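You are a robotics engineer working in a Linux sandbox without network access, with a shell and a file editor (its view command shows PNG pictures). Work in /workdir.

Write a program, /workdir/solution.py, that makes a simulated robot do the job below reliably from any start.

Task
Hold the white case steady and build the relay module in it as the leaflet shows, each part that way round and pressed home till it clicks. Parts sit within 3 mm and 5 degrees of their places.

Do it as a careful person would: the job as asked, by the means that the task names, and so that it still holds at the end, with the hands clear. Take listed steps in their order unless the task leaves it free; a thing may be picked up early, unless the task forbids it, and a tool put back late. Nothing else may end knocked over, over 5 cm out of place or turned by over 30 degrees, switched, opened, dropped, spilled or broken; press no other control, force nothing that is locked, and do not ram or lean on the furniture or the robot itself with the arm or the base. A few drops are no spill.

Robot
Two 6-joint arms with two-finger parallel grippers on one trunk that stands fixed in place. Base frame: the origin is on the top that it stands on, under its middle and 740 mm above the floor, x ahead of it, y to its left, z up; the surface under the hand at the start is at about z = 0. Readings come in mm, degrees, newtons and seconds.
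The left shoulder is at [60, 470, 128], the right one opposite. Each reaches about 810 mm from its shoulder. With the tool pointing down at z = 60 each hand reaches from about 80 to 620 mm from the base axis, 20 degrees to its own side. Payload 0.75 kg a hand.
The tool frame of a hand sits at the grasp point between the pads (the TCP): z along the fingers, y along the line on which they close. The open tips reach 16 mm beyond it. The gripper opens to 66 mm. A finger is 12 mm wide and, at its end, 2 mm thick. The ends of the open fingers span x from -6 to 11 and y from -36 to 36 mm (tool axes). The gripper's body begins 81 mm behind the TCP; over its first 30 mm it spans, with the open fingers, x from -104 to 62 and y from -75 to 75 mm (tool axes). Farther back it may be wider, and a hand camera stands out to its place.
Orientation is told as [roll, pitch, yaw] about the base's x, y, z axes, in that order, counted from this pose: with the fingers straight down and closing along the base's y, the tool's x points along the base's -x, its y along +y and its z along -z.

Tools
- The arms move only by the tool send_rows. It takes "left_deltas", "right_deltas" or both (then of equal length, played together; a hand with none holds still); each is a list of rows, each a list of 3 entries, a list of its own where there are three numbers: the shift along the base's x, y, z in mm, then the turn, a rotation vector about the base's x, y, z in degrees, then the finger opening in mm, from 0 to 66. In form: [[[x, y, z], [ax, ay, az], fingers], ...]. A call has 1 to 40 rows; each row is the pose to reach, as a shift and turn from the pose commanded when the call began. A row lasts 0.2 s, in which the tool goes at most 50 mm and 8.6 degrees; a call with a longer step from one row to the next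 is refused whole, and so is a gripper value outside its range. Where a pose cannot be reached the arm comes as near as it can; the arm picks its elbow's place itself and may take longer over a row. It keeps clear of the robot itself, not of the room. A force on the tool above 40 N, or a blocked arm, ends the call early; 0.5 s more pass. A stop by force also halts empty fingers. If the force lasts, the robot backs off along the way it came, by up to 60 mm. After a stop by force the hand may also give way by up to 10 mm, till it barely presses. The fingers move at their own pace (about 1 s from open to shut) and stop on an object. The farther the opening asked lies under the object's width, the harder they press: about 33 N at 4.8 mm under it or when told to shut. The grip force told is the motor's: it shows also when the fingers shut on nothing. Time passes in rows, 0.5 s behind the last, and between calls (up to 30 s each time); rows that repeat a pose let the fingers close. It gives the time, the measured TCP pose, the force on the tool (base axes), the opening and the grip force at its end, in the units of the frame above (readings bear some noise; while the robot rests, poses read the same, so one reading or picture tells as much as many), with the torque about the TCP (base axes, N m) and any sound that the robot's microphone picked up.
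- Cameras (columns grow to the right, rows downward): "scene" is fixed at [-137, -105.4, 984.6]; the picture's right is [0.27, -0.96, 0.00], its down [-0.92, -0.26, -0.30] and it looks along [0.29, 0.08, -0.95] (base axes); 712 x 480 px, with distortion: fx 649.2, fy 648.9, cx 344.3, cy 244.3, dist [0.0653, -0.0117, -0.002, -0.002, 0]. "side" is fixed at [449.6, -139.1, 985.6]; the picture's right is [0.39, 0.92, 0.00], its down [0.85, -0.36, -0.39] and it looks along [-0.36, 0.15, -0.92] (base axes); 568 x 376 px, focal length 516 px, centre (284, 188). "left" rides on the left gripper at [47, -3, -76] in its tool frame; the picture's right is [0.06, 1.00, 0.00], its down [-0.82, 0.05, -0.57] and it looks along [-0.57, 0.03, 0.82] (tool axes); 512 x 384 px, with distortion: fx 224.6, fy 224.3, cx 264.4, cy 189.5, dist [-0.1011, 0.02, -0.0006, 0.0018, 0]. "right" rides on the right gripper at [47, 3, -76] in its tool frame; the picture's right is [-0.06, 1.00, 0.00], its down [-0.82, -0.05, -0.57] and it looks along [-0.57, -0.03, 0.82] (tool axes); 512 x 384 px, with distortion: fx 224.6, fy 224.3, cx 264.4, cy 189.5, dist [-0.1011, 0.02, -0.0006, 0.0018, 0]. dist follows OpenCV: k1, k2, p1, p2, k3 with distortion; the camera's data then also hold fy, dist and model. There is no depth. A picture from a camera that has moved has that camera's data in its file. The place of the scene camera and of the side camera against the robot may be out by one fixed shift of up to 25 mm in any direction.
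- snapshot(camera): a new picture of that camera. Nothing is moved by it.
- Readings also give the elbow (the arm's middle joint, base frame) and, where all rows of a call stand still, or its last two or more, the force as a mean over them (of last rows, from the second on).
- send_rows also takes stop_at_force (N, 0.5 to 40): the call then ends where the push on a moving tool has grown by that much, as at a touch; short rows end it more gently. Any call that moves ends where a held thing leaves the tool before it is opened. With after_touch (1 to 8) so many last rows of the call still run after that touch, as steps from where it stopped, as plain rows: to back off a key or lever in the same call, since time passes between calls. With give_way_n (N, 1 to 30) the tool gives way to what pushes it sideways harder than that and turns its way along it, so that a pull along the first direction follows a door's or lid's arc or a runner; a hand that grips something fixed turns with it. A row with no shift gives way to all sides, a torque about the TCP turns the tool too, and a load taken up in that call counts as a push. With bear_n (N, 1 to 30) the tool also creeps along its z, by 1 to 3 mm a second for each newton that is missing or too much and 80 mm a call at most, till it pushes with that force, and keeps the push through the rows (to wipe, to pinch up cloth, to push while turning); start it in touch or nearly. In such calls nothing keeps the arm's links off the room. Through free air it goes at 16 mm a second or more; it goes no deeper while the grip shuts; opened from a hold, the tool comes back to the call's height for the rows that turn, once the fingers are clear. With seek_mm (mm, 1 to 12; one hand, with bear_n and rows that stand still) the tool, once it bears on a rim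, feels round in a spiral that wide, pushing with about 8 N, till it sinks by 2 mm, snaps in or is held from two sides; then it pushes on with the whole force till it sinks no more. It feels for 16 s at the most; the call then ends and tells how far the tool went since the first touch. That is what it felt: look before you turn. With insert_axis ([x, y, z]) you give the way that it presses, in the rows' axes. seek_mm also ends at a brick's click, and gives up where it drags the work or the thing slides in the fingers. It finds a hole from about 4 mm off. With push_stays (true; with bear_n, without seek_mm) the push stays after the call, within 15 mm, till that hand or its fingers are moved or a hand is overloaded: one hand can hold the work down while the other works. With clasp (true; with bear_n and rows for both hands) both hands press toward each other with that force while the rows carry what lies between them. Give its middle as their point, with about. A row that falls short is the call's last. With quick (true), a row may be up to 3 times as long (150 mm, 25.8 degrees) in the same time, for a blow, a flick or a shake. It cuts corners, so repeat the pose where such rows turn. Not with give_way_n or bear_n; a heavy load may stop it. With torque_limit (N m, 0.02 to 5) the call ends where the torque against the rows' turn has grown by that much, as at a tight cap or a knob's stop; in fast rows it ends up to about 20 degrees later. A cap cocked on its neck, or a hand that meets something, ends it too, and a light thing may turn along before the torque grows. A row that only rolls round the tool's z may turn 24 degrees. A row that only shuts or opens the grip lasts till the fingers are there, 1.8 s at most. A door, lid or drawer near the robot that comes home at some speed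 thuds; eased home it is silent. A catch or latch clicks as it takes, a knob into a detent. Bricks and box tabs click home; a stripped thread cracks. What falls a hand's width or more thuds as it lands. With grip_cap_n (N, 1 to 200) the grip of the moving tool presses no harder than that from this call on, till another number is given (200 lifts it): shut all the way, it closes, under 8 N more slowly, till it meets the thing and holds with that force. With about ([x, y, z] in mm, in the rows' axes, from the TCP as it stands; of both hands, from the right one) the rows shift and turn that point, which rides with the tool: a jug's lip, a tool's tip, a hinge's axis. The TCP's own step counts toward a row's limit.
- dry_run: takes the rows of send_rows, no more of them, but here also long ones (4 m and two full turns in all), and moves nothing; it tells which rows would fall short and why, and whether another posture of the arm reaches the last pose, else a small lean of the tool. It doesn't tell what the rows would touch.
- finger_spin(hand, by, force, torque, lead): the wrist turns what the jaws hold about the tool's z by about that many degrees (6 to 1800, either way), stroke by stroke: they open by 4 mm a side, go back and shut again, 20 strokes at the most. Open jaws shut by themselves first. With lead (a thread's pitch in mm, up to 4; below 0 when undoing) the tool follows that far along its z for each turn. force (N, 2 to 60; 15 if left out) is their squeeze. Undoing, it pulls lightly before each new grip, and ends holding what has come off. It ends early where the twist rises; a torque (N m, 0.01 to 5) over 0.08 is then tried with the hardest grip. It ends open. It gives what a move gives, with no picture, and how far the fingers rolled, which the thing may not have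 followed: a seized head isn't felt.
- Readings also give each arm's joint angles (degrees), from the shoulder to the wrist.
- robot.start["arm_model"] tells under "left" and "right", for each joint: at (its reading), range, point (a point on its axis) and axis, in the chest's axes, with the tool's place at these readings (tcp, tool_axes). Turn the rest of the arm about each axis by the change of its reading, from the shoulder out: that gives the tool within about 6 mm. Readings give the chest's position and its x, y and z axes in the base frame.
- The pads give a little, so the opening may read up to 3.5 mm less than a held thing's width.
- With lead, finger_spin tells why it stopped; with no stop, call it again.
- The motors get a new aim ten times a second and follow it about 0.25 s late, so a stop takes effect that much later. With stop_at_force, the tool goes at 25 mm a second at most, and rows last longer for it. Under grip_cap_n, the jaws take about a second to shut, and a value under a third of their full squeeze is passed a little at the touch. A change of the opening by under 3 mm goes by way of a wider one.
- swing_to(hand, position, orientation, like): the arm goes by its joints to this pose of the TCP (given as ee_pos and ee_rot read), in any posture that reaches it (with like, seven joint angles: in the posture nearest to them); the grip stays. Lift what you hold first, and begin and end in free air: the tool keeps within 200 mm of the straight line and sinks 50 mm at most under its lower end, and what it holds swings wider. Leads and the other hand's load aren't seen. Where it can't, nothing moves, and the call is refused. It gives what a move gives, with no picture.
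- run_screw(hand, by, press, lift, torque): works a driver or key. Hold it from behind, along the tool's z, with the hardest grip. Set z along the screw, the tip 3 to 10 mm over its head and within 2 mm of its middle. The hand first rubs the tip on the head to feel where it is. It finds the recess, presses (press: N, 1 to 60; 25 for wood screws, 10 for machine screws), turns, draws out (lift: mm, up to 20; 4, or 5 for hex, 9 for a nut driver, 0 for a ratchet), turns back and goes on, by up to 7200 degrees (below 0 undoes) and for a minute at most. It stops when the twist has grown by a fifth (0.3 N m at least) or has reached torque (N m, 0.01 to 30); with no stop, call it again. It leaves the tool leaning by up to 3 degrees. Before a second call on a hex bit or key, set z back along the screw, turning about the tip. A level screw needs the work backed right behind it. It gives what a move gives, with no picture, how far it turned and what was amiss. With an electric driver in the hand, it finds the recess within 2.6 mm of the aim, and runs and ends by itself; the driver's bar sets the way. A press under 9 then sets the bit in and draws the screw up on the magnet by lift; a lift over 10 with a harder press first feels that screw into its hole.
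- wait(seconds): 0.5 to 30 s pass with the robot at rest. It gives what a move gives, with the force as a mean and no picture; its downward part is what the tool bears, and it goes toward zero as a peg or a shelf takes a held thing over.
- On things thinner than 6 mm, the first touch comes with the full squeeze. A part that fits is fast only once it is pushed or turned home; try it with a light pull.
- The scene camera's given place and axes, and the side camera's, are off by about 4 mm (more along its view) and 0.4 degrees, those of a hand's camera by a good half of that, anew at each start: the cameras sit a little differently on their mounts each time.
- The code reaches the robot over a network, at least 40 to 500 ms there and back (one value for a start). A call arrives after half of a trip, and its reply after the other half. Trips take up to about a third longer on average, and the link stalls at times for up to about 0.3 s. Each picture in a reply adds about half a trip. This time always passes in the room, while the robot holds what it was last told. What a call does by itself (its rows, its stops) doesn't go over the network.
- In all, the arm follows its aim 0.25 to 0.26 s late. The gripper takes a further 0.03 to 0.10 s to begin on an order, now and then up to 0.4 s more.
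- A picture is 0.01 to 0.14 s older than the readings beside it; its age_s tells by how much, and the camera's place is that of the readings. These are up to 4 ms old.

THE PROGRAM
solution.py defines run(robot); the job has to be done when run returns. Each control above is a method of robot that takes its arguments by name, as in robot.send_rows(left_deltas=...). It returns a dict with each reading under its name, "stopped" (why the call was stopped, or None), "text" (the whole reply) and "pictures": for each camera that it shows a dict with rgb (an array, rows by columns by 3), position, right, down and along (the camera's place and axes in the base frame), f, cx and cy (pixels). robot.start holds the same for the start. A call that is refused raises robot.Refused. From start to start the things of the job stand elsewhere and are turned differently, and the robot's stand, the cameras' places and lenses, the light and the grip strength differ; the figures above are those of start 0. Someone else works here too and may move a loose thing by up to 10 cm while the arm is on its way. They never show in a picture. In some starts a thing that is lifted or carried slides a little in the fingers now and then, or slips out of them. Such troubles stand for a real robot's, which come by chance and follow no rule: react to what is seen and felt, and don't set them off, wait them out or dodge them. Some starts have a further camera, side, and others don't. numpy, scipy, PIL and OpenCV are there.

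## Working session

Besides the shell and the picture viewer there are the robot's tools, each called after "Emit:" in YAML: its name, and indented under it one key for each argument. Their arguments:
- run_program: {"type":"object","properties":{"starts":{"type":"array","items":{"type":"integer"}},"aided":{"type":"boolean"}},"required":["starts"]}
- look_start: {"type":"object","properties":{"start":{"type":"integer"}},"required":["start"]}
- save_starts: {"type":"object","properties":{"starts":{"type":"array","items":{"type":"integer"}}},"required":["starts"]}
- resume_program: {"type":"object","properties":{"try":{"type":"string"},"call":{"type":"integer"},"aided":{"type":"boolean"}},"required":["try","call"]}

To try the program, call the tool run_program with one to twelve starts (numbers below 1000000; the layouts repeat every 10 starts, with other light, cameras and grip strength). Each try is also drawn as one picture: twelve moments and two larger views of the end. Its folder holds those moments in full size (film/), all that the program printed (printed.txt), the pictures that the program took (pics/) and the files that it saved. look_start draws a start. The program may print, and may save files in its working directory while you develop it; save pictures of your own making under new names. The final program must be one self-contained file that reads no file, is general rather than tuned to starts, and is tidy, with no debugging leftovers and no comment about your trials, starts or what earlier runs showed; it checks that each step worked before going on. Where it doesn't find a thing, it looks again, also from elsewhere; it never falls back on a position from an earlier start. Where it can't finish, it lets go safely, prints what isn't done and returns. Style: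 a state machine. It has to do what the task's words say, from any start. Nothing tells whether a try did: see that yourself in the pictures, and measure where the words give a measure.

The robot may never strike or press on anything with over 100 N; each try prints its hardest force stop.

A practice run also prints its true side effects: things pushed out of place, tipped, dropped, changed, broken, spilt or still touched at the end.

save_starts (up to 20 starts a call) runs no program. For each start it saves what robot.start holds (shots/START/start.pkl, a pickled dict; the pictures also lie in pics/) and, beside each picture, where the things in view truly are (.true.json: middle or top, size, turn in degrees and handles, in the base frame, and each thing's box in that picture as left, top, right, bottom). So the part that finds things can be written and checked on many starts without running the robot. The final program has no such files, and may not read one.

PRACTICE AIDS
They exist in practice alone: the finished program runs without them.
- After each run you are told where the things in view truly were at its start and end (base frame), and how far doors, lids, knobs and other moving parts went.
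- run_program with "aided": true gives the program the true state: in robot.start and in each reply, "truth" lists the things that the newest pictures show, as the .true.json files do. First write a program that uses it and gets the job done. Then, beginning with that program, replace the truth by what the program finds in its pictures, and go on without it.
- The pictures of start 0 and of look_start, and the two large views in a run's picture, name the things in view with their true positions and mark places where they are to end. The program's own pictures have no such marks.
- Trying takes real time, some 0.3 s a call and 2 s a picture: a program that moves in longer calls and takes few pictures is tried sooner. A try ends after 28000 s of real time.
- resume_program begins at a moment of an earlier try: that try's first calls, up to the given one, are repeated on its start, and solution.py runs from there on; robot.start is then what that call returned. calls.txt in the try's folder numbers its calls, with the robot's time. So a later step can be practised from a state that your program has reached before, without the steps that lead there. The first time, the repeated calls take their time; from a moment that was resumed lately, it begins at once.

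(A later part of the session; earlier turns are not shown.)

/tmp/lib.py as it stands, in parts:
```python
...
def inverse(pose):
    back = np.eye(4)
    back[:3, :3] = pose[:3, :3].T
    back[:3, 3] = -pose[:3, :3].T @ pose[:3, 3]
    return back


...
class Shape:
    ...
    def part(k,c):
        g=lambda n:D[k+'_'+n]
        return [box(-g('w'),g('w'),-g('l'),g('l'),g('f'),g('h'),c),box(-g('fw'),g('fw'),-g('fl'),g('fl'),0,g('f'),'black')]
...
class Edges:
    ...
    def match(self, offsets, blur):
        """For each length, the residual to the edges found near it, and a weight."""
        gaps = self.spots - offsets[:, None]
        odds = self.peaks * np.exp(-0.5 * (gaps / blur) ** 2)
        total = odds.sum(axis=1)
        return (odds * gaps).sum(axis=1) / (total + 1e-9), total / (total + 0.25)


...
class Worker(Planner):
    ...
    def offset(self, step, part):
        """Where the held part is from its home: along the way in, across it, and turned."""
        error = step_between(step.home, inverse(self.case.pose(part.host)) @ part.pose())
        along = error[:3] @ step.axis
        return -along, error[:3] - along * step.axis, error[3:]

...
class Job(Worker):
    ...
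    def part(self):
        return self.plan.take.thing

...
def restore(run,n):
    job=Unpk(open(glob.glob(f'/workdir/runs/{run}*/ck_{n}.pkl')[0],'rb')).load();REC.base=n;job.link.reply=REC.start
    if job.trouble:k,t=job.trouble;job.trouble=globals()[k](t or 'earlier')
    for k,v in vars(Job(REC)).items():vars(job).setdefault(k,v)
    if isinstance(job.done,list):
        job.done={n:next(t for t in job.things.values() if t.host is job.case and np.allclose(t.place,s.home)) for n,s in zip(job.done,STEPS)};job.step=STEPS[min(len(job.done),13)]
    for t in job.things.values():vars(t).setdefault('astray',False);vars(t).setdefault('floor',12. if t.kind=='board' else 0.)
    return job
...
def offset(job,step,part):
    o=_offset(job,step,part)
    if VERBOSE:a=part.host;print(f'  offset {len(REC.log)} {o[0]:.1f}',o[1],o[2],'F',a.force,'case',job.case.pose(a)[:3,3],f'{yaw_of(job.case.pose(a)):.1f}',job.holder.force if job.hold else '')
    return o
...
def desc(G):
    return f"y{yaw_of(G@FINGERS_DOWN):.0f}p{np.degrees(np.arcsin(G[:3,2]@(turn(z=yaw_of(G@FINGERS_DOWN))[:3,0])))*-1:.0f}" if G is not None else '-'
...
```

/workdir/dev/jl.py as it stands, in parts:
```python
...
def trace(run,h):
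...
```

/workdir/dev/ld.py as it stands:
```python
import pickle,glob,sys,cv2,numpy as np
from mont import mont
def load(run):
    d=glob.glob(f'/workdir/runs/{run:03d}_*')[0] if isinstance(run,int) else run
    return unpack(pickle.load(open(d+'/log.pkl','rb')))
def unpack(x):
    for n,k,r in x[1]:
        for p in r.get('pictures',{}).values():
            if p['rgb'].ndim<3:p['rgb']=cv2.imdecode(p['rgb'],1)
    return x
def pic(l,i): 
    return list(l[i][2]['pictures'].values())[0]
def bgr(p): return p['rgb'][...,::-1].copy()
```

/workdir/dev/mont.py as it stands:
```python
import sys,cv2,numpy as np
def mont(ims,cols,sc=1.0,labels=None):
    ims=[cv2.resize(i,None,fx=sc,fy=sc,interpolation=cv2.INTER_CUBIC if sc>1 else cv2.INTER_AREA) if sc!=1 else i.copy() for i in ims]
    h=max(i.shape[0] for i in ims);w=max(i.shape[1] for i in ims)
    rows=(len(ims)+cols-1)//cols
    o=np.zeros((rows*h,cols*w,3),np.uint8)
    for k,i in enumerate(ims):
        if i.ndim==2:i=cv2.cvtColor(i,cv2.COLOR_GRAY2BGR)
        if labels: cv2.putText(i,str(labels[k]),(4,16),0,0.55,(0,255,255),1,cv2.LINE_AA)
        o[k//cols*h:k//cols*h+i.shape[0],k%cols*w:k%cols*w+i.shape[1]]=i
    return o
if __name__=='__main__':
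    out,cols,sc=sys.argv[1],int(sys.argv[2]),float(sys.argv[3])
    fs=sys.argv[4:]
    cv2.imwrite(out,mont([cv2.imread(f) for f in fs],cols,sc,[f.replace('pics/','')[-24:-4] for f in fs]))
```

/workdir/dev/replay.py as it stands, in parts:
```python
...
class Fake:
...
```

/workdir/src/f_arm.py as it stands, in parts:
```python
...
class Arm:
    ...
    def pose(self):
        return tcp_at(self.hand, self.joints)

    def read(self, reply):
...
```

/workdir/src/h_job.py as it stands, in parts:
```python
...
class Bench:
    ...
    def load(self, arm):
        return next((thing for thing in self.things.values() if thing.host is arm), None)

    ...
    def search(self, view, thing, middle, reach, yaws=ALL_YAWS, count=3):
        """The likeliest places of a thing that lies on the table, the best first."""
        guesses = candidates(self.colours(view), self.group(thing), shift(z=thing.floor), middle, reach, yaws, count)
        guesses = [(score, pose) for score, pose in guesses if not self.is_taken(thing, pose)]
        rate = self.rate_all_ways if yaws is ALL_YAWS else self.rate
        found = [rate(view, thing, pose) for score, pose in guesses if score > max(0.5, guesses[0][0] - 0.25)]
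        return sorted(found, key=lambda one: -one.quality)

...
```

```bash
cd /workdir/runs; for s in 50 51 52 53 54 55 56 57 58 59; do echo "== $s"; grep -n -v "^   rate\|^   see\|^CK\|  offset\|every row is in reach\|would fall short\|^ chart\|  plan\|heard: snap'\]" 040_start$s/trace.txt | cut -c1-260; done
```

```text
== 50
179:  ! 130 ['the right tool went since the first touch: [-0.7, 0.7, -5.9]', 'heard: snap', 'stopped in row 3 (right hand): it sank and bears again, or is held from two sides; the commanded pose is now the measured one']
258:  ! 210 ['the right tool went since the first touch: [-0.6, 0.5, -6.6]', 'heard: snap', 'stopped in row 3 (right hand): it sank and bears again, or is held from two sides; the commanded pose is now the measured one']
516:RELAY: the plug 2 has moved
643:The module is built.
644:real 1941s cpu 81s
== 51
246:  ! 179 ['the right tool went since the first touch: [-0.3, 0.6, -3.5]', 'heard: snap', 'stopped in row 3 (right hand): it sank and bears again, or is held from two sides; the commanded pose is now the measured one']
356:  ! 313 ['the left tool went since the first touch: [0.1, -2.0, -1.8]', 'heard: snap', 'stopped in row 3 (left hand): it sank and bears again, or is held from two sides; the commanded pose is now the measured one']
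654:PRESS: the plug 4 did not click home
763:The module is built.
764:real 2504s cpu 80s
== 52
206:  ! 112 ['the right tool went since the first touch: [-0.2, 0.2, -4.8]', 'heard: snap', 'stopped in row 3 (right hand): it sank and bears again, or is held from two sides; the commanded pose is now the measured one']
296:  ! 207 ['the right tool went since the first touch: [-0.2, 0.0, -5.5]', 'heard: snap', 'stopped in row 3 (right hand): it sank and bears again, or is held from two sides; the commanded pose is now the measured one']
321:  ! 232 ['the right tool went since the first touch: [-0.3, -0.4, -3.5]', 'heard: snap', 'stopped in row 3 (right hand): it sank and bears again, or is held from two sides; the commanded pose is now the measured one']
439:  ! 378 ['the right tool went since the first touch: [-1.2, 0.9, -6.2]', 'heard: snap', 'stopped in row 3 (right hand): it sank and bears again, or is held from two sides; the commanded pose is now the measured one']
496:PRESS: the plug 1 did not click home
512:ALIGN: the case is not where it was
710:PRESS: the plug 3 did not click home
795:The module is built.
796:real 3026s cpu 94s
== 53
237:  ! 143 ['the right tool went since the first touch: [0.1, 0.4, -5.7]', 'heard: snap', 'stopped in row 3 (right hand): it sank and bears again, or is held from two sides; the commanded pose is now the measured one']
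414:  ! 341 ['heard: pop']
416:  ! 343 ['the right tool went since the first touch: [0.5, 1.5, -4.8]', 'heard: snap', 'stopped in row 3 (right hand): it sank and bears again, or is held from two sides; the commanded pose is now the measured one']
432:  ! 358 ['heard: pop']
433:  ! 359 ['the right tool went since the first touch: [-1.1, -0.6, -0.1]', 'heard: snap', 'stopped in row 3 (right hand): it sank and bears again, or is held from two sides; the commanded pose is now the measured one']
587:RELAY: the plug 4 is not where it was
763:CHOOSE: there is no room to put the back left plug in
766:CHOOSE: there is no room to put the back left plug in
769:CHOOSE: there is no room to put the back left plug in
772:CHOOSE: there is no room to put the back left plug in
775:CHOOSE: there is no room to put the back left plug in
778:CHOOSE: there is no room to put the back left plug in
783:Not done: back left plug
784:real 2005s cpu 102s
== 54
56:FIND: no free way for the left arm
236:  ! 115 ['the right tool went since the first touch: [-0.6, 1.1, -5.5]', 'heard: snap', 'stopped in row 3 (right hand): it sank and bears again, or is held from two sides; the commanded pose is now the measured one']
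597:PRESS: the plug 4 did not click home
740:The module is built.
741:real 2073s cpu 87s
== 55
408:  ! 391 ['the right tool went since the first touch: [1.3, 3.1, -6.6]', 'heard: snap', 'stopped in row 3 (right hand): it sank and bears again, or is held from two sides; the commanded pose is now the measured one']
466:ALIGN: the plug 1 would not line up
628:PRESS: the plug 3 did not click home
726:The module is built.
727:real 2863s cpu 86s
== 56
182:  ! 98 ['the right tool went since the first touch: [-0.1, 0.4, -5.0]', 'heard: snap', 'stopped in row 3 (right hand): it sank and bears again, or is held from two sides; the commanded pose is now the measured one']
495:  ! 449 ["right hand out of reach, approached as far as the arm can: row 4 (row 4: the arm would meet the robot's body; short by 13.0 mm and 0.0 degrees)"]
496:RELAY: the right arm was held up: out of reach
660:PICK: the plug 4 has moved
711:The module is built.
712:real 2102s cpu 76s
== 57
203:  ! 131 ['the right tool went since the first touch: [0.9, 1.4, -6.8]', 'heard: snap', 'stopped in row 3 (right hand): it sank and bears again, or is held from two sides; the commanded pose is now the measured one']
211:PICK: swing_to was refused: it found no way there; nothing moved
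720:PRESS: the plug 4 did not click home
766:The module is built.
767:real 2137s cpu 85s
== 58
403:  ! 356 ['heard: snap, pop, pop']
422:  ! 370 ['heard: pop']
423:  ! 371 ['the right tool went since the first touch: [0.0, -0.1, 0.2]', 'heard: snap', 'stopped in row 3 (right hand): it sank and bears again, or is held from two sides; the commanded pose is now the measured one']
656:HOLD: the case is not where it was
795:The module is built.
796:real 1978s cpu 85s
== 59
275:  ! 156 ['the right tool went since the first touch: [0.7, 1.0, -4.4]', 'heard: snap', 'stopped in row 3 (right hand): it sank and bears again, or is held from two sides; the commanded pose is now the measured one']
299:  ! 181 ['the right tool went since the first touch: [0.5, 0.9, -3.3]', 'heard: snap', 'stopped in row 3 (right hand): it sank and bears again, or is held from two sides; the commanded pose is now the measured one']
326:  ! 210 ['the right tool went since the first touch: [-0.3, 0.4, -3.4]', 'heard: snap', 'stopped in row 3 (right hand): it sank and bears again, or is held from two sides; the commanded pose is now the measured one']
630:RELAY: the plug 3 is not where it was
827:The module is built.
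828:real 2387s cpu 104s
```

```bash
cd /workdir/runs; sed -n 385,445p 040_start53/trace.txt | cut -c1-220; echo; sed -n 378,435p 040_start58/trace.txt | cut -c1-220
```

```text
CK 301 (301) PRESS hood 821s
  offset 301 39.0 [ 0.1 -0.1  0. ] [-0.  -0.2  0. ] F [-0.1 -1.4  3.1] case [199.4  20.8   0.8] -101.4 [ 0.8 -1.7 -0.1]
  ! 303 ['heard: snap']
CK 303 (303) RELEASE hood 834s
   see 307 case sup 0.93 n 222 [-0.6 -0.8 -1.4 -0.2 -0.2 -0.3] tilt 0.5 z -0.5
   see 307 hood sup 0.93 n 177 [-0.4 -0.1  0.2 -0.3  0.1  0.1] tilt 0.7 z 9.3
CK 307 (307) CHOOSE hood 844s
  plan 16 take 16 display y180p-0 hold 16 y0p-50 x (-89.3, 0)
CK 307 (307) HOLD display 844s
   rate 314 left case q 0.66 sup 0.80 at [200.  22.   2.] -102 tilt 0.4
   see 316 case sup 0.86 n 132 [ 2.   0.5 -0.9  0.2 -0.7  0.4] tilt 1.1 z 1.2
CK 322 (322) PICK display 872s
   rate 324 right tray q 0.72 sup 0.77 at [ 251. -232.    1.] -70 tilt 1.2
   see 326 tray sup 0.68 n 254 [ 0.3  0.4 -0.7 -0.4  0.  -0.2] tilt 0.9 z -0.0
   see 326 display sup 0.70 n 116 [-0.6 -0.1 -0.8 -0.   0.   0.4] tilt 0.9 z 4.8
   see 331 display sup 0.83 n 117 [-0.1  0.1 -0.7 -0.   0.5 -0. ] tilt 0.8 z 54.1
CK 331 (331) ALIGN display 903s
   see 333 display sup 0.89 n 117 [ 0.2  0.  -0.  -0.   0.  -0. ] tilt 0.6 z 95.9
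   rate 333 right case q 0.61 sup 0.82 at [198.  20.  -0.] -101 tilt 0.8
   rate 333 right case q 0.61 sup 0.82 at [198.  20.  -0.] -101 tilt 0.8
   see 335 display sup 0.84 n 117 [ 0.1  0.  -0.1 -0.   0.  -0. ] tilt 0.6 z 63.7
   see 335 case sup 0.84 n 400 [ 0.3  0.4 -0.3  0.   0.2  0.1] tilt 1.0 z -0.7
  offset 335 14.4 [0.6 0.3 0. ] [-0.  -0.6  0.1] F [0.1 1.6 3.1] case [198.7  20.   -0.7] -100.9 [ 4.2 -0.3  6.7]
   see 338 display sup 0.85 n 117 [ 0.1 -0.  -0.  -0.   0.1 -0. ] tilt 1.0 z 59.3
   see 338 case sup 0.85 n 399 [ 0.2 -0.3 -0.2 -0.1  0.1 -0.1] tilt 1.1 z -0.9
  offset 338 10.2 [-0.2  0.3  0. ] [-0.1 -0.2  0. ] F [-1.3 -2.9  0.6] case [198.4  19.9  -0.9] -101.0 [ 4.  -1.2  7. ]
CK 338 (338) PRESS display 929s
  offset 338 10.2 [-0.2  0.3  0. ] [-0.1 -0.2  0. ] F [-1.3 -2.9  0.6] case [198.4  19.9  -0.9] -101.0 [ 4.  -1.2  7. ]
  offset 340 4.6 [-3.3  0.4  0. ] [ 0.1  0.8 -0.2] F [ 1.5  4.5 15.6] case [198.4  19.9  -0.9] -101.0 [3.3 0.1 6.1]
  ! 341 ['heard: pop']
  offset 341 3.2 [-3.4  0.3  0. ] [ 0.1  0.9 -0.2] F [ 1.1  1.6 19.3] case [198.4  19.9  -0.9] -101.0 [ 4.1 -0.4  5.6]
  ! 343 ['the right tool went since the first touch: [0.5, 1.5, -4.8]', 'heard: snap', 'stopped in row 3 (right hand): it sank and bears again, or is held from two sides; the commanded pose is now the measured one']
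  offset 343 -1.3 [-3.6 -0.   0. ] [-0.6 -1.  -0.3] F [ 0.7  1.1 12.2] case [198.4  19.9  -0.9] -101.0 [ 3.1 -0.7  6.6]
CK 343 (343) RELEASE display 964s
   see 347 case sup 0.85 n 631 [-0.   0.2  0.5  0.4 -2.2  0.1] tilt 1.2 z -0.4
   see 347 display sup 0.96 n 110 [-0.8  0.1 -1.2 -0.   0.2 -0.3] tilt 1.0 z 49.7
CK 347 (347) CHOOSE display 972s
  plan 16 take 16 display y180p-0 hold 16 y0p-50 x (-89.3, 0)
CK 347 (347) HOLD display 972s
CK 347 (347) PICK display 972s
   rate 350 right case q 0.77 sup 0.86 at [198.  21.  -1.] -101 tilt 1.0
   see 352 case sup 0.82 n 601 [ 0.7  0.3  0.6  0.  -0.2  0. ] tilt 1.1 z -0.1
   see 352 display sup 0.94 n 116 [-0.9  0.1 -1.4 -0.   0.1 -0.4] tilt 1.0 z 49.8
CK 355 (355) PRESS display 993s
  offset 355 -1.4 [-0.9  0.1  0. ] [-0.   0.1 -0.4] F [-1.2 -2.5  3.6] case [198.5  19.9  -0.1] -100.9 [-0.6  0.3  0. ]
  offset 356 -1.5 [-1.   0.1  0. ] [-0.   0.2 -0.3] F [ 1.9  6.  13.4] case [198.5  19.9  -0.1] -100.9 [-0.5  0.4 -0.3]
  offset 357 -1.6 [-0.9  0.   0. ] [ 0.1  0.3 -0.3] F [ 2.5 10.  20.1] case [198.5  19.9  -0.1] -100.9 [-0.9  0.6  0.2]
  ! 358 ['heard: pop']
  ! 359 ['the right tool went since the first touch: [-1.1, -0.6, -0.1]', 'heard: snap', 'stopped in row 3 (right hand): it sank and bears again, or is held from two sides; the commanded pose is now the measured one']
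  offset 359 -2.0 [ 0.7 -0.5  0. ] [ 0.4 -1.3 -0.4] F [ 1.6  4.4 14.3] case [198.5  19.9  -0.1] -100.9 [-0.7 -2.8 -2.5]
CK 359 (359) RELEASE display 1012s
   see 363 case sup 0.88 n 581 [-0.2 -0.7 -1.5 -0.1  0.8 -0.1] tilt 0.4 z -1.6
   see 363 display sup 0.97 n 121 [ 0.1  0.1  0.3 -0.   0.1 -0.3] tilt 0.4 z 49.5
CK 363 (363) CHOOSE display 1021s
  ! 364 ['every row is in reach']
  ! 365 ['every row is in reach']
  ! 366 ['every row is in reach']
  ! 367 ['every row is in reach']
  ! 368 ['every row is in reach']
  ! 369 ["right hand would fall short: row 1 (row 1: the arm would meet the robot's body; short by 43.0 mm and 30.0 degrees; another posture of the arm reaches the last pose)"]
  ! 370 ['every row is in reach']

  ! 317 ['every row is in reach']
  ! 318 ["right hand would fall short: row 1 (row 1: the arm would meet the robot's body; short by 12.0 mm and 1.0 degrees; no clear posture reaches the last pose from here; it does with the tool turned by [-10.0, -9.0, 
  ! 319 ['every row is in reach']
  plan 16 take 16 display y180p-0 hold 16 y0p-50 x (-89.3, 0)
CK 319 (319) HOLD display 808s
   rate 328 left case q 0.67 sup 0.79 at [172.  -2.   0.] -90 tilt 0.2
   see 330 case sup 0.86 n 120 [ 1.7  0.2 -0.2 -0.  -0.7  0. ] tilt 0.7 z 0.1
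CK 335 (335) PICK display 835s
   rate 337 right tray q 0.75 sup 0.79 at [ 229. -253.    0.] -88 tilt 1.7
   see 339 tray sup 0.77 n 255 [ 0.1  0.  -0.4 -0.4  0.2 -0.1] tilt 1.2 z -0.4
   see 339 display sup 0.71 n 127 [-0.3 -0.1 -0.2 -0.  -0.   0.3] tilt 1.3 z 5.0
   see 345 display sup 0.81 n 117 [-0.5  0.1 -0.8 -0.1  0.3 -0.5] tilt 1.3 z 51.7
CK 345 (345) ALIGN display 865s
   see 347 display sup 0.90 n 117 [ 0.2  0.   0.  -0.  -0.1 -0. ] tilt 0.8 z 98.2
   rate 347 right case q 0.59 sup 0.80 at [169.  -2.  -1.] -90 tilt 1.4
   rate 347 right case q 0.58 sup 0.76 at [169.  -2.  -0.] -90 tilt 0.3
   see 349 display sup 0.89 n 117 [ 0.1 -0.  -0.  -0.  -0.  -0.1] tilt 1.2 z 61.8
   see 349 case sup 0.77 n 422 [ 0.3 -0.2  0.4 -0.1 -0.3 -0. ] tilt 1.0 z -0.7
  offset 349 12.5 [-0.3 -0.5  0. ] [-0.1  0.2  0.2] F [0.9 3.4 2.3] case [168.3  -2.6  -0.7] -90.1 [ 0.1 -1.2  2.9]
   see 353 display sup 0.90 n 117 [ 0.1 -0.  -0.  -0.  -0.  -0.1] tilt 1.2 z 59.7
   see 353 case sup 0.78 n 421 [ 0.1  0.2 -0.4 -0.1 -0.2  0. ] tilt 0.9 z -1.1
  offset 353 10.7 [-0.1 -0.2  0. ] [0.  0.3 0.1] F [ 0.5 -0.1  1.5] case [168.5  -2.6  -1.1] -90.1 [ 0.2 -0.6  4. ]
CK 353 (353) PRESS display 889s
  offset 353 10.7 [-0.1 -0.2  0. ] [0.  0.3 0.1] F [ 0.5 -0.1  1.5] case [168.5  -2.6  -1.1] -90.1 [ 0.2 -0.6  4. ]
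  offset 355 1.6 [-2.1  0.1  0. ] [0.1 0.8 0.1] F [ 1.4  7.6 10.6] case [168.5  -2.6  -1.1] -90.1 [-0.4 -0.9  3.7]
  ! 356 ['heard: snap, pop, pop']
  offset 356 0.3 [-2.7 -0.1  0. ] [0.3 0.8 0.1] F [ 2.7 10.6 16.5] case [168.5  -2.6  -1.1] -90.1 [ 0.3 -1.7  1.7]
  offset 356 0.3 [-2.7 -0.1  0. ] [0.3 0.8 0.1] F [ 2.7 10.6 16.5] case [168.5  -2.6  -1.1] -90.1 [ 0.3 -1.7  1.7]
  offset 356 0.3 [-2.7 -0.1  0. ] [0.3 0.8 0.1] F [ 2.7 10.6 16.5] case [168.5  -2.6  -1.1] -90.1 [ 0.3 -1.7  1.7]
CK 356 (356) RELEASE display 899s
  ! 357 ['heard: snap']
   see 360 case sup 0.83 n 671 [-0.1  0.2  0.6  0.5 -1.7  0. ] tilt 1.0 z -0.5
   see 360 display sup 0.97 n 115 [-0.6  0.1 -0.9 -0.   0.3 -0.1] tilt 0.7 z 49.8
CK 360 (360) CHOOSE display 908s
  plan 16 take 16 display y180p-0 hold 16 y0p-50 x (-89.3, 0)
CK 360 (360) HOLD display 908s
CK 360 (360) PICK display 908s
   rate 362 right case q 0.76 sup 0.85 at [169.  -3.  -0.] -90 tilt 1.0
   see 364 case sup 0.79 n 627 [-0.2 -0.6 -0.8 -0.5  0.2  0.1] tilt 1.0 z -1.2
   see 364 display sup 0.94 n 127 [-0.3  0.  -0.3 -0.   0.  -0.1] tilt 1.0 z 49.6
CK 367 (367) PRESS display 926s
  offset 367 -0.3 [-0.3  0.   0. ] [-0.   0.  -0.1] F [-1.9 -7.5 -0.1] case [167.9  -2.2  -1.2] -90.1 [-0.2 -0.5  3.6]
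  offset 368 -0.5 [-0.4 -0.1  0. ] [-0.  -0.  -0.1] F [ 1.2  3.3 11.2] case [167.9  -2.2  -1.2] -90.1 [ 0.5 -1.3  3.1]
  offset 369 -0.5 [-0.4 -0.2  0. ] [ 0.   0.1 -0.1] F [ 2.4 10.4 18.9] case [167.9  -2.2  -1.2] -90.1 [ 0.5 -0.8  2.7]
  ! 370 ['heard: pop']
  ! 371 ['the right tool went since the first touch: [0.0, -0.1, 0.2]', 'heard: snap', 'stopped in row 3 (right hand): it sank and bears again, or is held from two sides; the commanded pose is now the measured one']
  offset 371 -0.4 [ 0.1 -0.   0. ] [-0.1  0.1 -0.1] F [ 1.1  7.2 24. ] case [167.9  -2.2  -1.2] -90.1 [ 0.2 -1.   3.5]
CK 371 (371) RELEASE display 937s
   see 375 case sup 0.84 n 634 [ 0.3  0.8  0.7  0.8 -0.5 -0. ] tilt 1.3 z -0.5
   see 375 display sup 0.97 n 111 [-0.4  0.1 -1.2 -0.   0.2 -0.1] tilt 1.1 z 49.7
CK 375 (375) CHOOSE display 944s
  ! 376 ['every row is in reach']
  ! 377 ['every row is in reach']
  ! 378 ['every row is in reach']
  ! 379 ["right hand would fall short: row 1 (row 1: the arm would meet the robot's body; short by 54.0 mm and 16.0 degrees; another posture of the arm reaches the last pose)"]
  ! 380 ["right hand would fall short: row 1 (row 1: the arm would meet the robot's body; short by 109.0 mm and 48.0 degrees; another posture of the arm reaches the last pose)"]
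  ! 381 ['every row is in reach']
  ! 382 ['every row is in reach']
```

```bash
cd /workdir/dev; cat > snd.py <<'EOF'
import sys,re,glob
for d in sorted(glob.glob(f'/workdir/runs/{sys.argv[1]}*')):
    out=[];cur=''
    for l in open(d+'/trace.txt'):
        m=re.match(r'CK \d+ \(\d+\) (\w+) (.*) \d+s',l)
        if m:cur=m[1][:3].lower()+':'+''.join(w[:3] for w in m[2].split())
        m=re.search(r"! (\d+) .*heard: ([^']*)",l)
        if m:out.append((cur,m[1],m[2]))
    s=' '.join(o[2] for o in out)
    print(d[-12:],s.count('snap'),s.count('pop'),[o for i,o in enumerate(out) if o[2]!='snap' or not o[0].startswith('pre') or sum(p[0]==o[0] for p in out)>1])
EOF
python3 snd.py 040; python3 snd.py 036
```

```text
/040_start50 14 0 []
/040_start51 14 0 []
/040_start52 14 0 []
/040_start53 15 2 [('pre:dis', '341', 'pop'), ('pre:dis', '343', 'snap'), ('pre:dis', '358', 'pop'), ('pre:dis', '359', 'snap'), ('rel:frorigplu', '610', 'snap')]
/040_start54 14 0 []
/040_start55 14 0 []
/040_start56 14 0 []
/040_start57 14 0 []
/040_start58 17 3 [('pre:dis', '356', 'snap, pop, pop'), ('rel:dis', '357', 'snap'), ('pre:dis', '370', 'pop'), ('pre:dis', '371', 'snap'), ('rel:frorigplu', '545', 'snap')]
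/040_start59 14 0 []
/036_start30 15 6 [('hol:froplu1', '384', 'pop'), ('pre:froplu1', '411', 'pop'), ('rec:froplu1', '413', 'snap'), ('rec:froplu1', '414', 'pop'), ('pre:froplu1', '451', 'snap'), ('hol:dis', '458', 'snap'), ('hol:froplu1', '501', 'pop'), ('pic:froplu1', '511', 'snap'), ('pre:froplu1', '513', 'pop'), ('hol:bacplu1', '644', 'pop')]
/036_start31 24 12 [('pre:dis', '387', 'snap'), ('hol:froplu1', '606', 'pop'), ('ali:froplu1', '607', 'thud'), ('pre:dis', '642', 'pop'), ('pre:dis', '643', 'snap'), ('hol:froplu1', '661', 'snap'), ('hol:bacplu1', '963', 'pop'), ('pic:bacplu1', '966', 'pop'), ('ali:bacplu1', '978', 'snap'), ('ali:bacplu1', '982', 'snap'), ('ali:bacplu1', '994', 'pop'), ('rel:bacplu1', '1002', 'pop'), ('hol:dis', '1005', 'snap'), ('pre:dis', '1028', 'pop'), ('pre:dis', '1029', 'snap, pop'), ('pic:bacplu1', '1049', 'pop'), ('rec:bacplu1', '1053', 'snap'), ('rec:bacplu1', '1054', 'pop'), ('rec:bacplu1', '1058', 'snap'), ('hol:froplu1', '1121', 'pop'), ('pic:froplu1', '1127', 'snap'), ('pic:froplu1', '1130', 'pop'), ('rel:bacplu2', '1138', 'snap')]
/036_start32 21 11 [('pre:dis', '390', 'snap'), ('hol:froplu1', '406', 'pop'), ('rel:froplu1', '486', 'pop'), ('rel:froplu1', '487', 'snap'), ('pre:dis', '514', 'pop'), ('rel:dis', '517', 'snap'), ('pic:froplu1', '534', 'pop'), ('pic:froplu1', '538', 'snap'), ('pic:froplu1', '540', 'pop'), ('pic:froplu1', '542', 'snap'), ('rel:froplu1', '547', 'pop'), ('hol:bacplu1', '653', 'pop'), ('ali:bacplu1', '671', 'snap'), ('ali:bacplu1', '672', 'pop'), ('hol:bacplu1', '688', 'snap'), ('hol:bacplu1', '699', 'pop'), ('pic:bacplu1', '702', 'pop'), ('pic:bacplu1', '707', 'snap'), ('pre:bacplu1', '708', 'pop'), ('hol:bacplu2', '715', 'snap')]
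/036_start33 16 6 [('pre:dis', '417', 'snap'), ('hol:froplu1', '434', 'pop'), ('pre:froplu1', '468', 'snap'), ('pre:froplu1', '470', 'pop'), ('rel:froplu1', '472', 'snap'), ('rel:froplu1', '473', 'pop'), ('hol:dis', '476', 'snap'), ('pre:dis', '504', 'pop'), ('hol:froplu1', '521', 'snap, pop'), ('hol:froplu2', '545', 'snap'), ('pre:froplu2', '603', 'pop'), ('rec:froplu2', '605', 'snap')]
/036_start34 16 3 [('pre:dis', '330', 'snap'), ('hol:froplu1', '363', 'pop'), ('rel:froplu1', '387', 'snap'), ('rel:froplu1', '388', 'pop'), ('hol:dis', '391', 'snap'), ('pre:dis', '415', 'pop'), ('pre:dis', '416', 'snap')]
/036_start35 18 7 [('pre:dis', '349', 'snap'), ('hol:froplu1', '417', 'pop'), ('pre:froplu1', '490', 'snap'), ('rel:froplu1', '494', 'snap'), ('rel:froplu1', '495', 'pop'), ('hol:dis', '498', 'snap'), ('pre:dis', '517', 'pop'), ('hol:froplu1', '535', 'snap'), ('pre:froplu1', '548', 'pop'), ('pre:froplu1', '550', 'snap'), ('pic:bacplu1', '627', 'pop'), ('pic:bacplu1', '629', 'snap'), ('ali:bacplu1', '637', 'pop'), ('hol:dis', '654', 'snap'), ('pre:dis', '679', 'pop')]
/036_start36 16 6 [('pre:dis', '405', 'snap'), ('hol:froplu1', '427', 'pop'), ('pre:froplu1', '447', 'snap'), ('pre:froplu1', '449', 'pop'), ('rel:froplu1', '450', 'snap'), ('rel:froplu1', '451', 'pop'), ('hol:dis', '454', 'snap'), ('pre:dis', '483', 'pop'), ('hol:froplu1', '505', 'snap'), ('rel:froplu1', '524', 'pop'), ('rec:froplu1', '527', 'snap'), ('rec:froplu1', '528', 'pop'), ('rec:froplu1', '531', 'snap')]
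/036_start37 15 3 [('pre:dis', '347', 'snap'), ('hol:bacplu1', '569', 'pop'), ('ali:bacplu1', '575', 'snap'), ('ali:bacplu1', '576', 'pop'), ('hol:dis', '585', 'snap'), ('pre:dis', '609', 'pop'), ('pre:dis', '610', 'snap')]
/036_start38 17 3 [('hol:froplu1', '372', 'pop'), ('rel:froplu1', '621', 'snap'), ('rel:froplu1', '622', 'pop'), ('hol:dis', '625', 'snap'), ('ali:bacplu1', '748', 'pop'), ('pre:bacplu1', '760', 'snap'), ('pre:bacplu1', '802', 'snap')]
/036_start39 13 4 [('pre:dis', '510', 'snap'), ('hol:froplu1', '529', 'pop'), ('pre:froplu1', '613', 'pop'), ('pre:froplu1', '650', 'snap'), ('hol:dis', '670', 'snap'), ('pre:dis', '683', 'pop'), ('hol:froplu1', '700', 'snap'), ('rec:froplu2', '960', 'pop')]
```

```bash
cd /workdir/dev; cat > prs.py <<'EOF'
import sys,re,glob
import numpy as np
rows={}
for d in sorted(glob.glob(f'/workdir/runs/{sys.argv[1]}*')):
    cur=None
    for l in open(d+'/trace.txt'):
        m=re.match(r'CK (\d+) \(\d+\) (\w+) (.*) \d+s',l)
        if m:
            cur=[] if m[2]=='PRESS' else None
            if cur is not None:rows.setdefault(m[3],[]).append((d[-2:]+'@'+m[1],cur));last=None
        elif cur is not None:
            m=re.match(r'  offset (\d+) (\S+) \[(.*?)\] \[(.*?)\] F \[(.*?)\]',l)
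            if m and m[1]!=last:
                last=m[1];a=np.array(m[3].split(),float);F=np.array(m[5].split(),float)
                cur.append(f"{m[2]}({a[0]:.1f},{a[1]+a[2]:.1f})"+(f"F{F[2]:.0f}" if 'plug' not in list(rows)[-1] else ''))
            m=re.search(r"! (\d+) .*heard: ([^']*)",l)
            if m:cur.append(('SEEK' if 'first touch' in l else '')+m[2].upper()+'@'+m[1])
for k,v in rows.items():
    if len(sys.argv)>2 and not re.search(sys.argv[2],k):continue
    print(k)
    for n,c in v:print('  ',n,' '.join(c))
EOF
python3 prs.py 040 "board|relay 1|conv|fuse|radio|hood|display"
```

```text
board
   50@57 9.7(0.3,-0.1)F-6 0.9(-0.1,0.1)F6 SNAP@60
   51@59 8.1(-0.3,0.6) SNAP@61
   52@70 8.7(-0.2,0.4) -0.2(-0.9,0.4) SNAP@73
   53@69 9.5(0.6,0.4) SNAP@71
   54@73 9.6(-0.1,-0.3) SNAP@75
   55@61 9.0(0.2,0.3) -0.3(-0.0,-0.3) SNAP@64
   56@55 7.3(-0.6,0.0) 0.2(-0.1,-0.8) SNAP@58
   57@81 8.1(0.5,0.0) SNAP@83
   58@71 9.6(0.9,0.1) 0.3(-0.1,-0.4) SNAP@74
   59@92 9.1(0.5,0.0) SNAP@94
orange relay 1
   50@103 8.7(-0.1,0.2)F0 3.1(-0.7,1.0)F11 SNAP@106
   51@95 8.0(0.6,0.1) 2.4(-0.6,0.2) SNAP@98
   52@109 9.6(0.2,-0.4) 3.8(0.5,0.5) SEEKSNAP@112
   53@104 9.0(-0.5,0.0) 3.0(-1.3,0.0) SNAP@107
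   54@112 8.2(-0.0,-0.1) 3.8(0.2,0.2) SEEKSNAP@115
   55@99 9.1(-0.1,0.4) 2.8(0.0,-0.2) SNAP@102
   56@95 7.8(0.6,-0.3) 4.6(-1.0,0.9) SEEKSNAP@98
   57@128 7.6(-0.2,0.1) 4.4(-1.0,0.4) SEEKSNAP@131
   58@107 8.5(-0.4,-0.1) 2.7(-1.0,-0.4) SNAP@110
   59@129 8.7(-0.3,0.1) 2.9(-0.6,0.0) SNAP@132
blue relay 1
   50@127 8.1(-0.5,0.4)F-3 4.5(-1.0,0.8)F10 SEEKSNAP@130
   51@120 8.0(0.1,-0.1) 3.2(-0.5,-0.1) SNAP@123
   52@145 8.5(0.5,-0.4) 2.5(-0.1,0.2) SNAP@148
   53@140 7.8(0.0,0.5) 5.4(-1.9,-0.6) SEEKSNAP@143
   54@141 7.2(-0.2,0.0) 1.5(0.1,0.2) SNAP@144
   55@136 7.4(0.3,-0.5) 3.5(0.4,0.5) SNAP@139
   56@128 9.0(0.1,0.4) 2.6(-0.5,0.4) SNAP@131
   57@167 8.4(0.4,-0.5) 3.1(-1.2,0.1) SNAP@170
   58@140 9.2(-0.1,-0.6) 3.4(-1.1,-0.2) SNAP@143
   59@153 8.2(-0.2,0.3) 4.6(-0.3,-0.5) SEEKSNAP@156
converter
   50@207 9.2(0.2,0.4)F1 3.6(0.7,-0.1)F13 SEEKSNAP@210
   51@201 8.1(-0.0,0.2) 3.1(-0.3,-0.3) SNAP@204
   52@229 7.7(-0.2,0.1) 5.7(-0.4,0.1) SEEKSNAP@232
   53@217 7.6(0.4,0.1) 1.3(1.0,0.0) SNAP@220
   54@213 8.1(-0.6,0.0) 3.5(-0.7,0.8) SNAP@216
   55@234 9.2(0.5,0.2) 0.7(0.2,0.5) SNAP@237
   56@206 7.8(0.0,0.1) 2.1(-0.7,0.8) SNAP@209
   57@248 9.4(-0.7,0.0) 2.1(-0.9,-0.2) SNAP@251
   58@212 7.6(0.5,-0.2) SNAP@214
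   59@241 9.2(-0.5,0.4) 3.2(-0.4,0.2) SNAP@244
fuse
   50@243 9.9(-0.8,0.6)F-2 3.4(0.2,0.2)F11 SNAP@246
   51@230 9.7(-0.1,0.4) 2.9(0.7,0.2) SNAP@233
   52@261 9.0(0.2,0.7) 2.0(0.2,-0.3) SNAP@264
   53@239 8.4(0.6,0.2) 1.9(-0.8,0.7) SNAP@242
   54@236 8.3(-0.2,-0.1) 0.5(0.3,0.0) SNAP@239
   55@260 8.7(0.3,-0.2) 0.3(-0.4,0.3) SNAP@263
   56@230 7.9(0.5,-0.2) SNAP@232
   57@271 8.1(-0.0,0.3) 1.8(-0.5,0.4) SNAP@274
   58@236 8.0(0.3,-0.4) 1.8(-0.6,0.1) SNAP@239
   59@266 9.0(0.3,-0.3) 2.2(0.8,0.1) SNAP@269
radio
   50@267 8.3(-0.4,0.4)F0 1.0(-0.1,0.4)F9 SNAP@270
   51@261 9.1(-0.3,0.3) 1.9(0.6,0.8) SNAP@264
   52@283 8.6(0.0,0.0) 2.7(0.5,0.5) SNAP@286
   53@261 8.0(-0.2,0.1) 1.9(0.0,1.2) SNAP@264
   54@276 8.3(-0.2,-0.2) 2.2(-0.5,0.5) SNAP@279
   55@286 9.4(-0.1,-0.2) 3.3(0.4,1.1) SNAP@289
   56@257 7.6(0.5,-0.4) 2.2(0.5,0.6) SNAP@260
   57@298 8.3(-0.0,-0.2) 2.0(-0.3,0.3) SNAP@301
   58@261 8.6(-0.5,0.2) 2.1(0.3,0.3) SNAP@264
   59@290 8.4(-0.4,0.0) 2.1(0.3,0.6) SNAP@293
hood
   50@317 38.7(0.2,0.4)F-4 SNAP@319
   51@308 37.9(0.0,0.5) 2.3(-2.7,-0.7) 1.4(-2.2,-0.8) SEEKSNAP@313
   52@325 38.9(-0.0,0.0) SNAP@327
   53@301 39.0(0.1,-0.1) SNAP@303
   54@324 39.7(0.2,-0.5) SNAP@326
   55@336 40.2(-0.5,0.1) 6.3(2.5,0.1) 5.0(1.6,0.2) SNAP@340
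   56@300 38.0(-0.0,-0.4) SNAP@302
   57@336 38.9(-0.2,-0.3) SNAP@338
   58@306 39.2(0.2,0.1) SNAP@308
   59@334 40.2(0.4,0.4) SNAP@336
display
   50@374 10.0(-0.8,-0.4)F-2 SNAP@376
   51@374 11.3(-1.1,-0.5) SNAP@376
   52@375 9.7(0.5,-0.2) 6.5(-1.5,0.9) SEEKSNAP@378
   53@338 10.2(-0.2,0.3) 4.6(-3.3,0.4) POP@341 3.2(-3.4,0.3) SEEKSNAP@343 -1.3(-3.6,0.0)
   53@355 -1.4(-0.9,0.1) -1.5(-1.0,0.1) -1.6(-0.9,0.0) POP@358 SEEKSNAP@359 -2.0(0.7,-0.5)
   54@372 8.2(0.2,-0.1) SNAP@374
   55@388 10.1(0.2,-0.1) 6.4(0.4,0.4) SEEKSNAP@391
   56@343 10.5(-0.0,0.2) SNAP@345
   57@380 10.0(-0.1,-0.4) SNAP@382
   58@353 10.7(-0.1,-0.2) 1.6(-2.1,0.1) SNAP, POP, POP@356 0.3(-2.7,-0.1)
   58@367 -0.3(-0.3,0.0) -0.5(-0.4,-0.1) -0.5(-0.4,-0.2) POP@370 SEEKSNAP@371 -0.4(0.1,0.0)
   59@376 9.9(-0.4,-0.2) SNAP@378
```

```bash
cd /workdir/dev; python3 prs.py 040 "plug"
```

```text
front left plug
   50@440 11.3(-0.6,-0.3) 8.7(-1.3,-0.7) 8.3(-0.9,-0.7) 7.8(-0.5,-0.7) SNAP@447 2.3(-0.2,-0.4)
   51@460 11.3(0.2,-0.3) 7.7(1.8,-0.7) 6.8(1.5,-0.5) 6.5(1.1,-0.7) 5.6(0.5,-0.8) SNAP@469 0.1(0.2,-1.1)
   52@428 10.8(-0.2,0.2) 10.2(-0.2,-2.7) 10.1(-0.4,-2.9) 10.1(-0.5,-3.0) 10.1(-0.7,-3.2) 10.4(-0.8,-3.4) 10.6(-1.0,-3.7)
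   52@507 11.3(-0.5,-0.5) 9.0(-0.9,0.2) 8.4(-0.8,0.2) 6.5(-0.4,0.2) SNAP@514 2.6(0.2,0.4)
   53@410 10.4(-0.3,0.5) 8.3(0.6,1.6) 7.7(0.3,1.5) 7.1(-0.2,1.4) SNAP@417 1.4(-0.6,1.2)
   53@445 1.4(-0.4,-0.1) 1.8(-0.3,0.4) 1.8(-0.3,0.3) 1.8(-0.3,0.2) 1.6(-0.2,0.2) 1.4(-0.1,0.2) 1.2(-0.0,0.0)
   54@429 10.8(0.2,-0.5) 8.3(-1.0,-0.3) 8.1(-0.8,-0.2) 8.0(-0.7,-0.1) 7.6(-0.3,0.2) SNAP@438 1.9(-0.2,0.2)
   55@522 11.3(0.2,-0.8) 8.7(0.2,-0.8) 6.7(0.2,-0.8) 5.2(0.0,-0.8) SNAP@529 0.5(-0.3,-1.0)
   56@401 10.6(0.0,-0.8) 9.0(1.0,-0.9) 7.4(0.3,-1.0) 5.6(0.4,-0.9) SNAP@408 2.3(0.4,-0.8)
   57@455 11.4(-0.2,-0.3) 8.1(0.1,-0.3) 6.9(0.0,-0.4) 5.2(-0.2,-0.6) SNAP@462 0.9(-0.2,-0.6)
   58@423 10.9(-0.4,0.0) 9.4(-0.5,0.2) 7.7(-0.3,0.0) 5.6(-0.3,0.1) SNAP@430 1.8(-0.0,0.0)
   58@478 0.8(-0.4,-0.5) 1.3(-0.1,0.7) 1.2(-0.2,0.6) 1.1(-0.3,0.6) 1.0(-0.4,0.5) 1.0(-0.4,0.5) 0.9(-0.5,0.5)
   59@469 11.3(-0.8,0.0) 8.3(0.4,0.4) 6.8(0.3,0.4) 6.6(0.1,0.3) SNAP@476 0.8(-0.5,0.1)
front right plug
   50@516 10.5(0.4,0.4) 8.1(-0.9,-0.1) 7.5(-0.6,-0.1) 6.9(-0.1,-0.1) SNAP@523 1.4(0.5,-0.5)
   51@561 11.1(-0.3,-0.7) 7.1(0.1,-1.9) 5.2(0.2,-2.0) 3.8(0.2,-1.9) SNAP@568 -0.1(0.1,-1.9)
   52@611 11.0(0.1,-0.4) 8.3(-0.9,-0.1) 7.0(-0.5,0.1) 6.5(-0.0,0.1) SNAP@618 0.5(0.2,-0.2)
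   53@644 10.8(0.0,0.0) 7.2(-0.6,0.1) 6.9(-0.3,-0.1) 4.6(-0.4,-1.1) SNAP@651 0.3(-0.9,-1.3)
   54@505 11.3(-0.0,-0.6) 8.7(-0.8,-3.6) 8.6(-0.9,-3.7) 8.5(-0.8,-3.2) 8.6(-0.9,-3.4) 8.8(-0.2,-3.6) 8.5(0.3,-3.4)
   54@544 10.5(-0.2,-0.5) 8.2(-0.2,-0.8) 6.4(-0.1,-0.8) 4.6(-0.1,-0.9) SNAP@551 0.4(-0.2,-1.0)
   55@584 11.3(0.1,-0.2) 6.4(0.2,-2.1) 5.9(0.4,-2.2) 6.0(0.3,-2.0) 3.1(-0.7,-1.9) SNAP@593 0.1(-0.7,-2.1)
   56@532 10.6(0.2,-0.7) 7.4(0.4,-0.6) 6.4(0.4,-0.6) 4.5(0.5,-0.7) SNAP@539 0.4(0.5,-0.8)
   57@554 10.2(0.1,-0.5) 7.6(0.4,-0.7) 6.3(0.5,-0.7) 4.9(0.2,-0.6) SNAP@561 0.6(0.0,-0.6)
   58@584 10.6(0.6,0.3) 7.1(1.3,-0.1) 6.2(1.5,-1.3) 5.8(1.1,-1.6) 5.2(0.6,-2.2) 4.9(0.3,-2.3) 4.6(-0.0,-2.3) SNAP@597
   59@544 11.9(0.0,-1.0) 6.6(-0.3,-1.7) 4.2(0.0,-1.7) 3.7(-0.2,-1.7) SNAP@551 -0.2(-0.7,-1.8)
back right plug
   50@602 11.6(0.2,-0.7) 6.9(-0.1,-0.9) 5.7(-0.1,-0.9) 4.0(0.1,-1.0) SNAP@609 -0.5(-0.1,-1.0)
   51@669 10.2(0.2,-0.7) 7.9(-1.5,-3.6) 7.9(-1.9,-3.1) 7.9(-1.7,-3.0) 7.9(-1.6,-2.9) 7.9(-1.0,-2.9) 8.1(0.1,-3.0)
   51@723 11.5(0.2,-0.7) 7.6(0.1,-0.2) 5.7(0.6,0.0) 4.0(0.6,0.1) SNAP@730 -0.3(0.6,0.0)
   52@683 11.5(0.4,-0.3) 8.0(0.8,2.3) 8.0(0.7,2.6) 7.9(0.9,2.8) 7.9(1.1,2.8) 7.9(1.4,2.9) 8.0(1.5,2.8)
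   52@720 10.6(0.1,-0.3) 6.9(-0.9,-0.3) 6.7(-1.3,-0.2) 6.2(-0.4,-0.6) SNAP@727 0.1(0.2,-0.8)
   53@714 11.6(0.5,-0.2) 6.7(-1.5,-1.6) 5.3(-1.1,-1.5) 4.6(0.2,-1.1) SNAP@721 -0.9(-0.1,-1.5)
   54@606 10.5(-0.2,-0.9) 8.0(-0.7,-1.5) 5.9(-0.9,-1.4) 3.2(0.6,-1.6) SNAP@613 -0.5(0.6,-1.5)
   55@655 11.2(0.2,-0.4) 6.8(-0.5,2.4) 6.3(-0.2,3.1) 6.4(-0.3,3.3) 6.3(0.1,3.5) 6.2(-0.3,3.5) 6.5(-0.1,3.5)
   55@700 11.2(0.3,-0.7) 6.3(-1.0,-1.6) 4.3(0.0,-1.7) 2.8(-0.4,-1.8) SNAP@707 -1.0(0.5,-1.8)
   56@602 11.6(-0.2,-0.7) 7.5(0.6,0.7) 5.4(-0.2,-0.5) 3.8(-0.3,-0.5) SNAP@609 -0.2(-0.2,-0.8)
   57@643 10.7(-0.5,0.0) 7.0(-0.6,-2.6) 5.6(-0.4,-2.5) 4.4(0.3,-2.4) SNAP@650 0.7(0.1,-2.3)
   58@704 12.2(0.0,-0.1) 7.6(-0.1,-2.5) 6.1(0.2,-1.8) 4.6(0.0,-1.7) SNAP@711 0.6(0.5,-1.8)
   59@678 10.7(0.3,-0.6) 7.7(-1.1,-1.4) 7.2(-0.7,-1.4) 6.7(-0.2,-1.4) 3.2(0.7,-1.7) SNAP@687 1.0(0.6,-1.8)
back left plug
   50@655 11.1(-0.3,-0.9) 7.9(0.5,-1.6) 6.8(0.6,-1.7) 5.0(0.3,-1.7) SNAP@662 1.2(0.1,-1.5)
   51@785 11.9(-0.4,-0.7) 7.1(1.1,-0.9) 6.3(0.5,-0.8) 5.9(0.1,-1.0) SNAP@792 -0.2(-0.8,-1.1)
   52@767 10.5(0.4,-0.6) 8.4(1.4,-1.9) 7.5(1.2,-1.9) 4.9(0.6,-1.9) SNAP@774 0.9(0.1,-1.8)
   54@655 10.6(0.2,-0.6) 8.3(1.3,-1.5) 6.6(0.2,-1.3) 4.9(0.0,-1.4) SNAP@662 1.0(-0.2,-1.3)
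   55@743 11.5(-0.2,-0.3) 8.6(-0.5,0.2) 6.7(-0.1,0.1) 6.5(-0.2,0.2) 6.2(-0.1,0.0) 3.2(-0.1,0.1) SNAP@754 0.4(-0.2,0.0)
   56@692 10.7(0.4,0.2) 7.5(0.8,0.3) 6.3(0.5,0.4) 4.4(0.1,0.7) SNAP@699 0.2(-0.1,1.0)
   57@702 11.5(0.1,-0.1) 7.4(2.1,-3.1) 7.4(2.0,-3.5)
   57@735 11.4(-0.2,-0.6) 6.7(-1.4,-0.6) 5.7(-1.1,-0.7) 5.4(-0.9,-0.7) SNAP@742 -0.4(-0.6,-1.1)
   58@785 10.9(-0.1,-0.4) 8.5(0.3,-1.2) 6.6(0.1,-1.0) 5.1(0.2,-1.1) 4.4(-0.1,-1.1) SNAP@794 1.1(-0.1,-0.8)
   59@730 11.1(0.5,-0.6) 7.8(0.1,-0.7) 5.4(-0.3,-0.8) 4.3(-0.2,-0.9) SNAP@737 0.1(-0.4,-0.9)
```

```bash
cd /workdir/dev; cat > seat.py <<'EOF'
exec(open('replay.py').read())
import re
VERBOSE=0
REC=Fake(pickle.load(open('/workdir/shots/0/start.pkl','rb')))
rows={}
for d in sorted(glob.glob(f'/workdir/runs/{sys.argv[1]}*')):
    for l in open(d+'/trace.txt'):
        m=re.match(r'CK (\d+) \(\d+\) RELEASE (.*) \d+s',l)
        if m:
            job=restore(d.split('/')[-1],int(m[1]));g,a,t=job.offset(job.step,job.part);arm=job.part.host
            side=inverse(job.case.pose(arm))[:3,:3]
            rows.setdefault(m[2],[]).append((d[-2:],g,*a,*t,desc(job.plan.take.grasp)))
for k,v in rows.items():
    A=np.array([x[1:8] for x in v]);print(f'{k:18s} mean',A.mean(0),'sd',A.std(0))
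    if len(sys.argv)>2 and re.search(sys.argv[2],k):
        for x in v:print('    ',x[0],np.array(x[1:8]),x[8])
EOF
timeout 500 python3 seat.py 040 "display|hood|board"
```

```text
board              mean [-0.2  0.  -0.3  0.   0.  -0.2 -0. ] sd [0.9 0.7 0.5 0.  0.2 0.1 0.3]
     50 [ 0.2 -0.3 -0.3  0.   0.2 -0.1 -0.2] y90p-30
     51 [ 1.1  0.6 -0.2  0.  -0.1 -0.1 -0. ] y90p-12
     52 [-1.5 -1.7  0.3  0.   0.2 -0.4 -0.7] y-90p-24
     53 [ 0.6  0.9  0.1  0.  -0.  -0.4 -0.1] y90p-30
     54 [ 1.   0.2 -0.2  0.   0.1 -0.1 -0.2] y90p-12
     55 [-1.1  0.3 -0.1  0.  -0.1 -0.2  0.4] y90p-30
     56 [-1.2  0.3 -1.4  0.  -0.3 -0.3 -0.1] y90p-30
     57 [ 0.3  0.3 -0.2  0.  -0.  -0.3  0.3] y-90p-24
     58 [-1.2 -0.4 -0.8  0.   0.  -0.3  0.3] y90p-30
     59 [ 0.2  0.2  0.   0.   0.3 -0.3 -0. ] y90p-36
orange relay 1     mean [-1.  -0.9  0.2  0.   0.1  0.6  0.1] sd [0.5 1.  0.5 0.  0.3 0.7 0.1]
blue relay 1       mean [-0.9 -0.8 -0.2  0.   0.1  0.4  0.1] sd [0.5 0.9 0.4 0.  0.1 0.4 0.2]
blue relay 2       mean [-0.4 -0.5 -0.   0.   0.1  0.3  0.1] sd [0.3 0.6 0.3 0.  0.1 0.2 0.1]
orange relay 2     mean [ 0.3 -0.2  0.2  0.  -0.   0.2  0.1] sd [0.8 0.4 0.5 0.  0.2 0.1 0.2]
converter          mean [-1.1 -0.1  0.1  0.   0.2  0.3  0. ] sd [1.  0.4 0.4 0.  0.4 0.5 0.2]
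fuse               mean [-1.1 -0.1  0.   0.  -0.1  0.1  0. ] sd [0.4 0.5 0.5 0.  0.1 0.2 0.1]
radio              mean [-1.   0.2  0.5  0.   0.1  0.1 -0. ] sd [0.4 0.3 0.4 0.  0.1 0.2 0.1]
hood               mean [-0.4 -0.5  0.1  0.  -0.   0.1 -0.1] sd [0.5 0.7 0.7 0.  0.2 0.6 0.3]
     50 [-1.  -1.   0.1  0.   0.   0.1  0.1] y0p-0
     51 [-0.9 -1.4 -0.7  0.  -0.5  1.7 -0.6] y0p-12
     52 [-0.7 -0.7  0.4  0.  -0.   0.  -0. ] y0p-0
     53 [-0.8  0.4 -0.7  0.  -0.2 -0.3 -0.5] y0p-36
     54 [-0.  -0.7  0.1  0.   0.1 -0.3 -0.3] y0p-18
     55 [-0.6 -1.   0.   0.   0.  -0.   0.1] y180p-12
     56 [ 0.2 -0.2  0.2  0.  -0.  -0.1  0.2] y0p-0
     57 [-0.4  0.6 -0.2  0.   0.1 -0.2 -0.2] y0p-36
     58 [ 0.7  0.3  1.9  0.   0.2 -0.3  0.5] y0p-36
     59 [-0.3 -1.   0.   0.   0.1  0.1  0. ] y180p-0
display            mean [-0.1 -1.1  0.2  0.   0.1  0.1 -0. ] sd [0.8 1.6 0.4 0.  0.3 0.7 0.2]
     50 [ 1.   0.4  0.3  0.   0.2  0.1 -0. ] y0p-0
     51 [ 0.7 -1.7  0.1  0.   0.1  0.6  0.1] y180p-0
     52 [ 0.3 -3.1  0.4  0.   0.4  1.6  0.4] y180p-0
     53 [-1.3 -3.6 -0.   0.  -0.6 -1.  -0.3] y180p-0
     53 [-2.   0.7 -0.5  0.   0.4 -1.3 -0.4] y180p-0
     54 [0.5 0.4 0.1 0.  0.2 0.  0.2] y0p-0
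     55 [-0.2 -2.4  0.6  0.   0.5 -0.5 -0. ] y180p-0
     56 [-0.1  0.3  0.8  0.   0.   0.3 -0.1] y0p-0
     57 [-0.4 -1.9 -0.1  0.  -0.1  0.4  0.1] y180p-0
     58 [ 0.3 -2.7 -0.1  0.   0.3  0.8  0.1] y180p-0
     58 [-0.4  0.1 -0.   0.  -0.1  0.1 -0.1] y180p-0
     59 [ 0.1  0.8  0.5  0.   0.2 -0.  -0.1] y0p-0
front left plug    mean [ 1.3 -0.1  0.  -0.1  0.2 -0.  -0.6] sd [0.8 0.3 0.  0.7 0.3 0.3 0.8]
front right plug   mean [ 0.2 -0.2  0.  -1.2  0.   0.2  0.5] sd [0.5 0.4 0.  0.7 0.3 0.2 0.4]
back right plug    mean [-0.1  0.3  0.  -1.3  0.  -0.  -0.4] sd [0.7 0.3 0.  0.7 0.3 0.2 0.4]
back left plug     mean [ 0.5 -0.2  0.  -0.8 -0.2 -0.   0.6] sd [0.6 0.3 0.  0.8 0.2 0.3 0.3]
```

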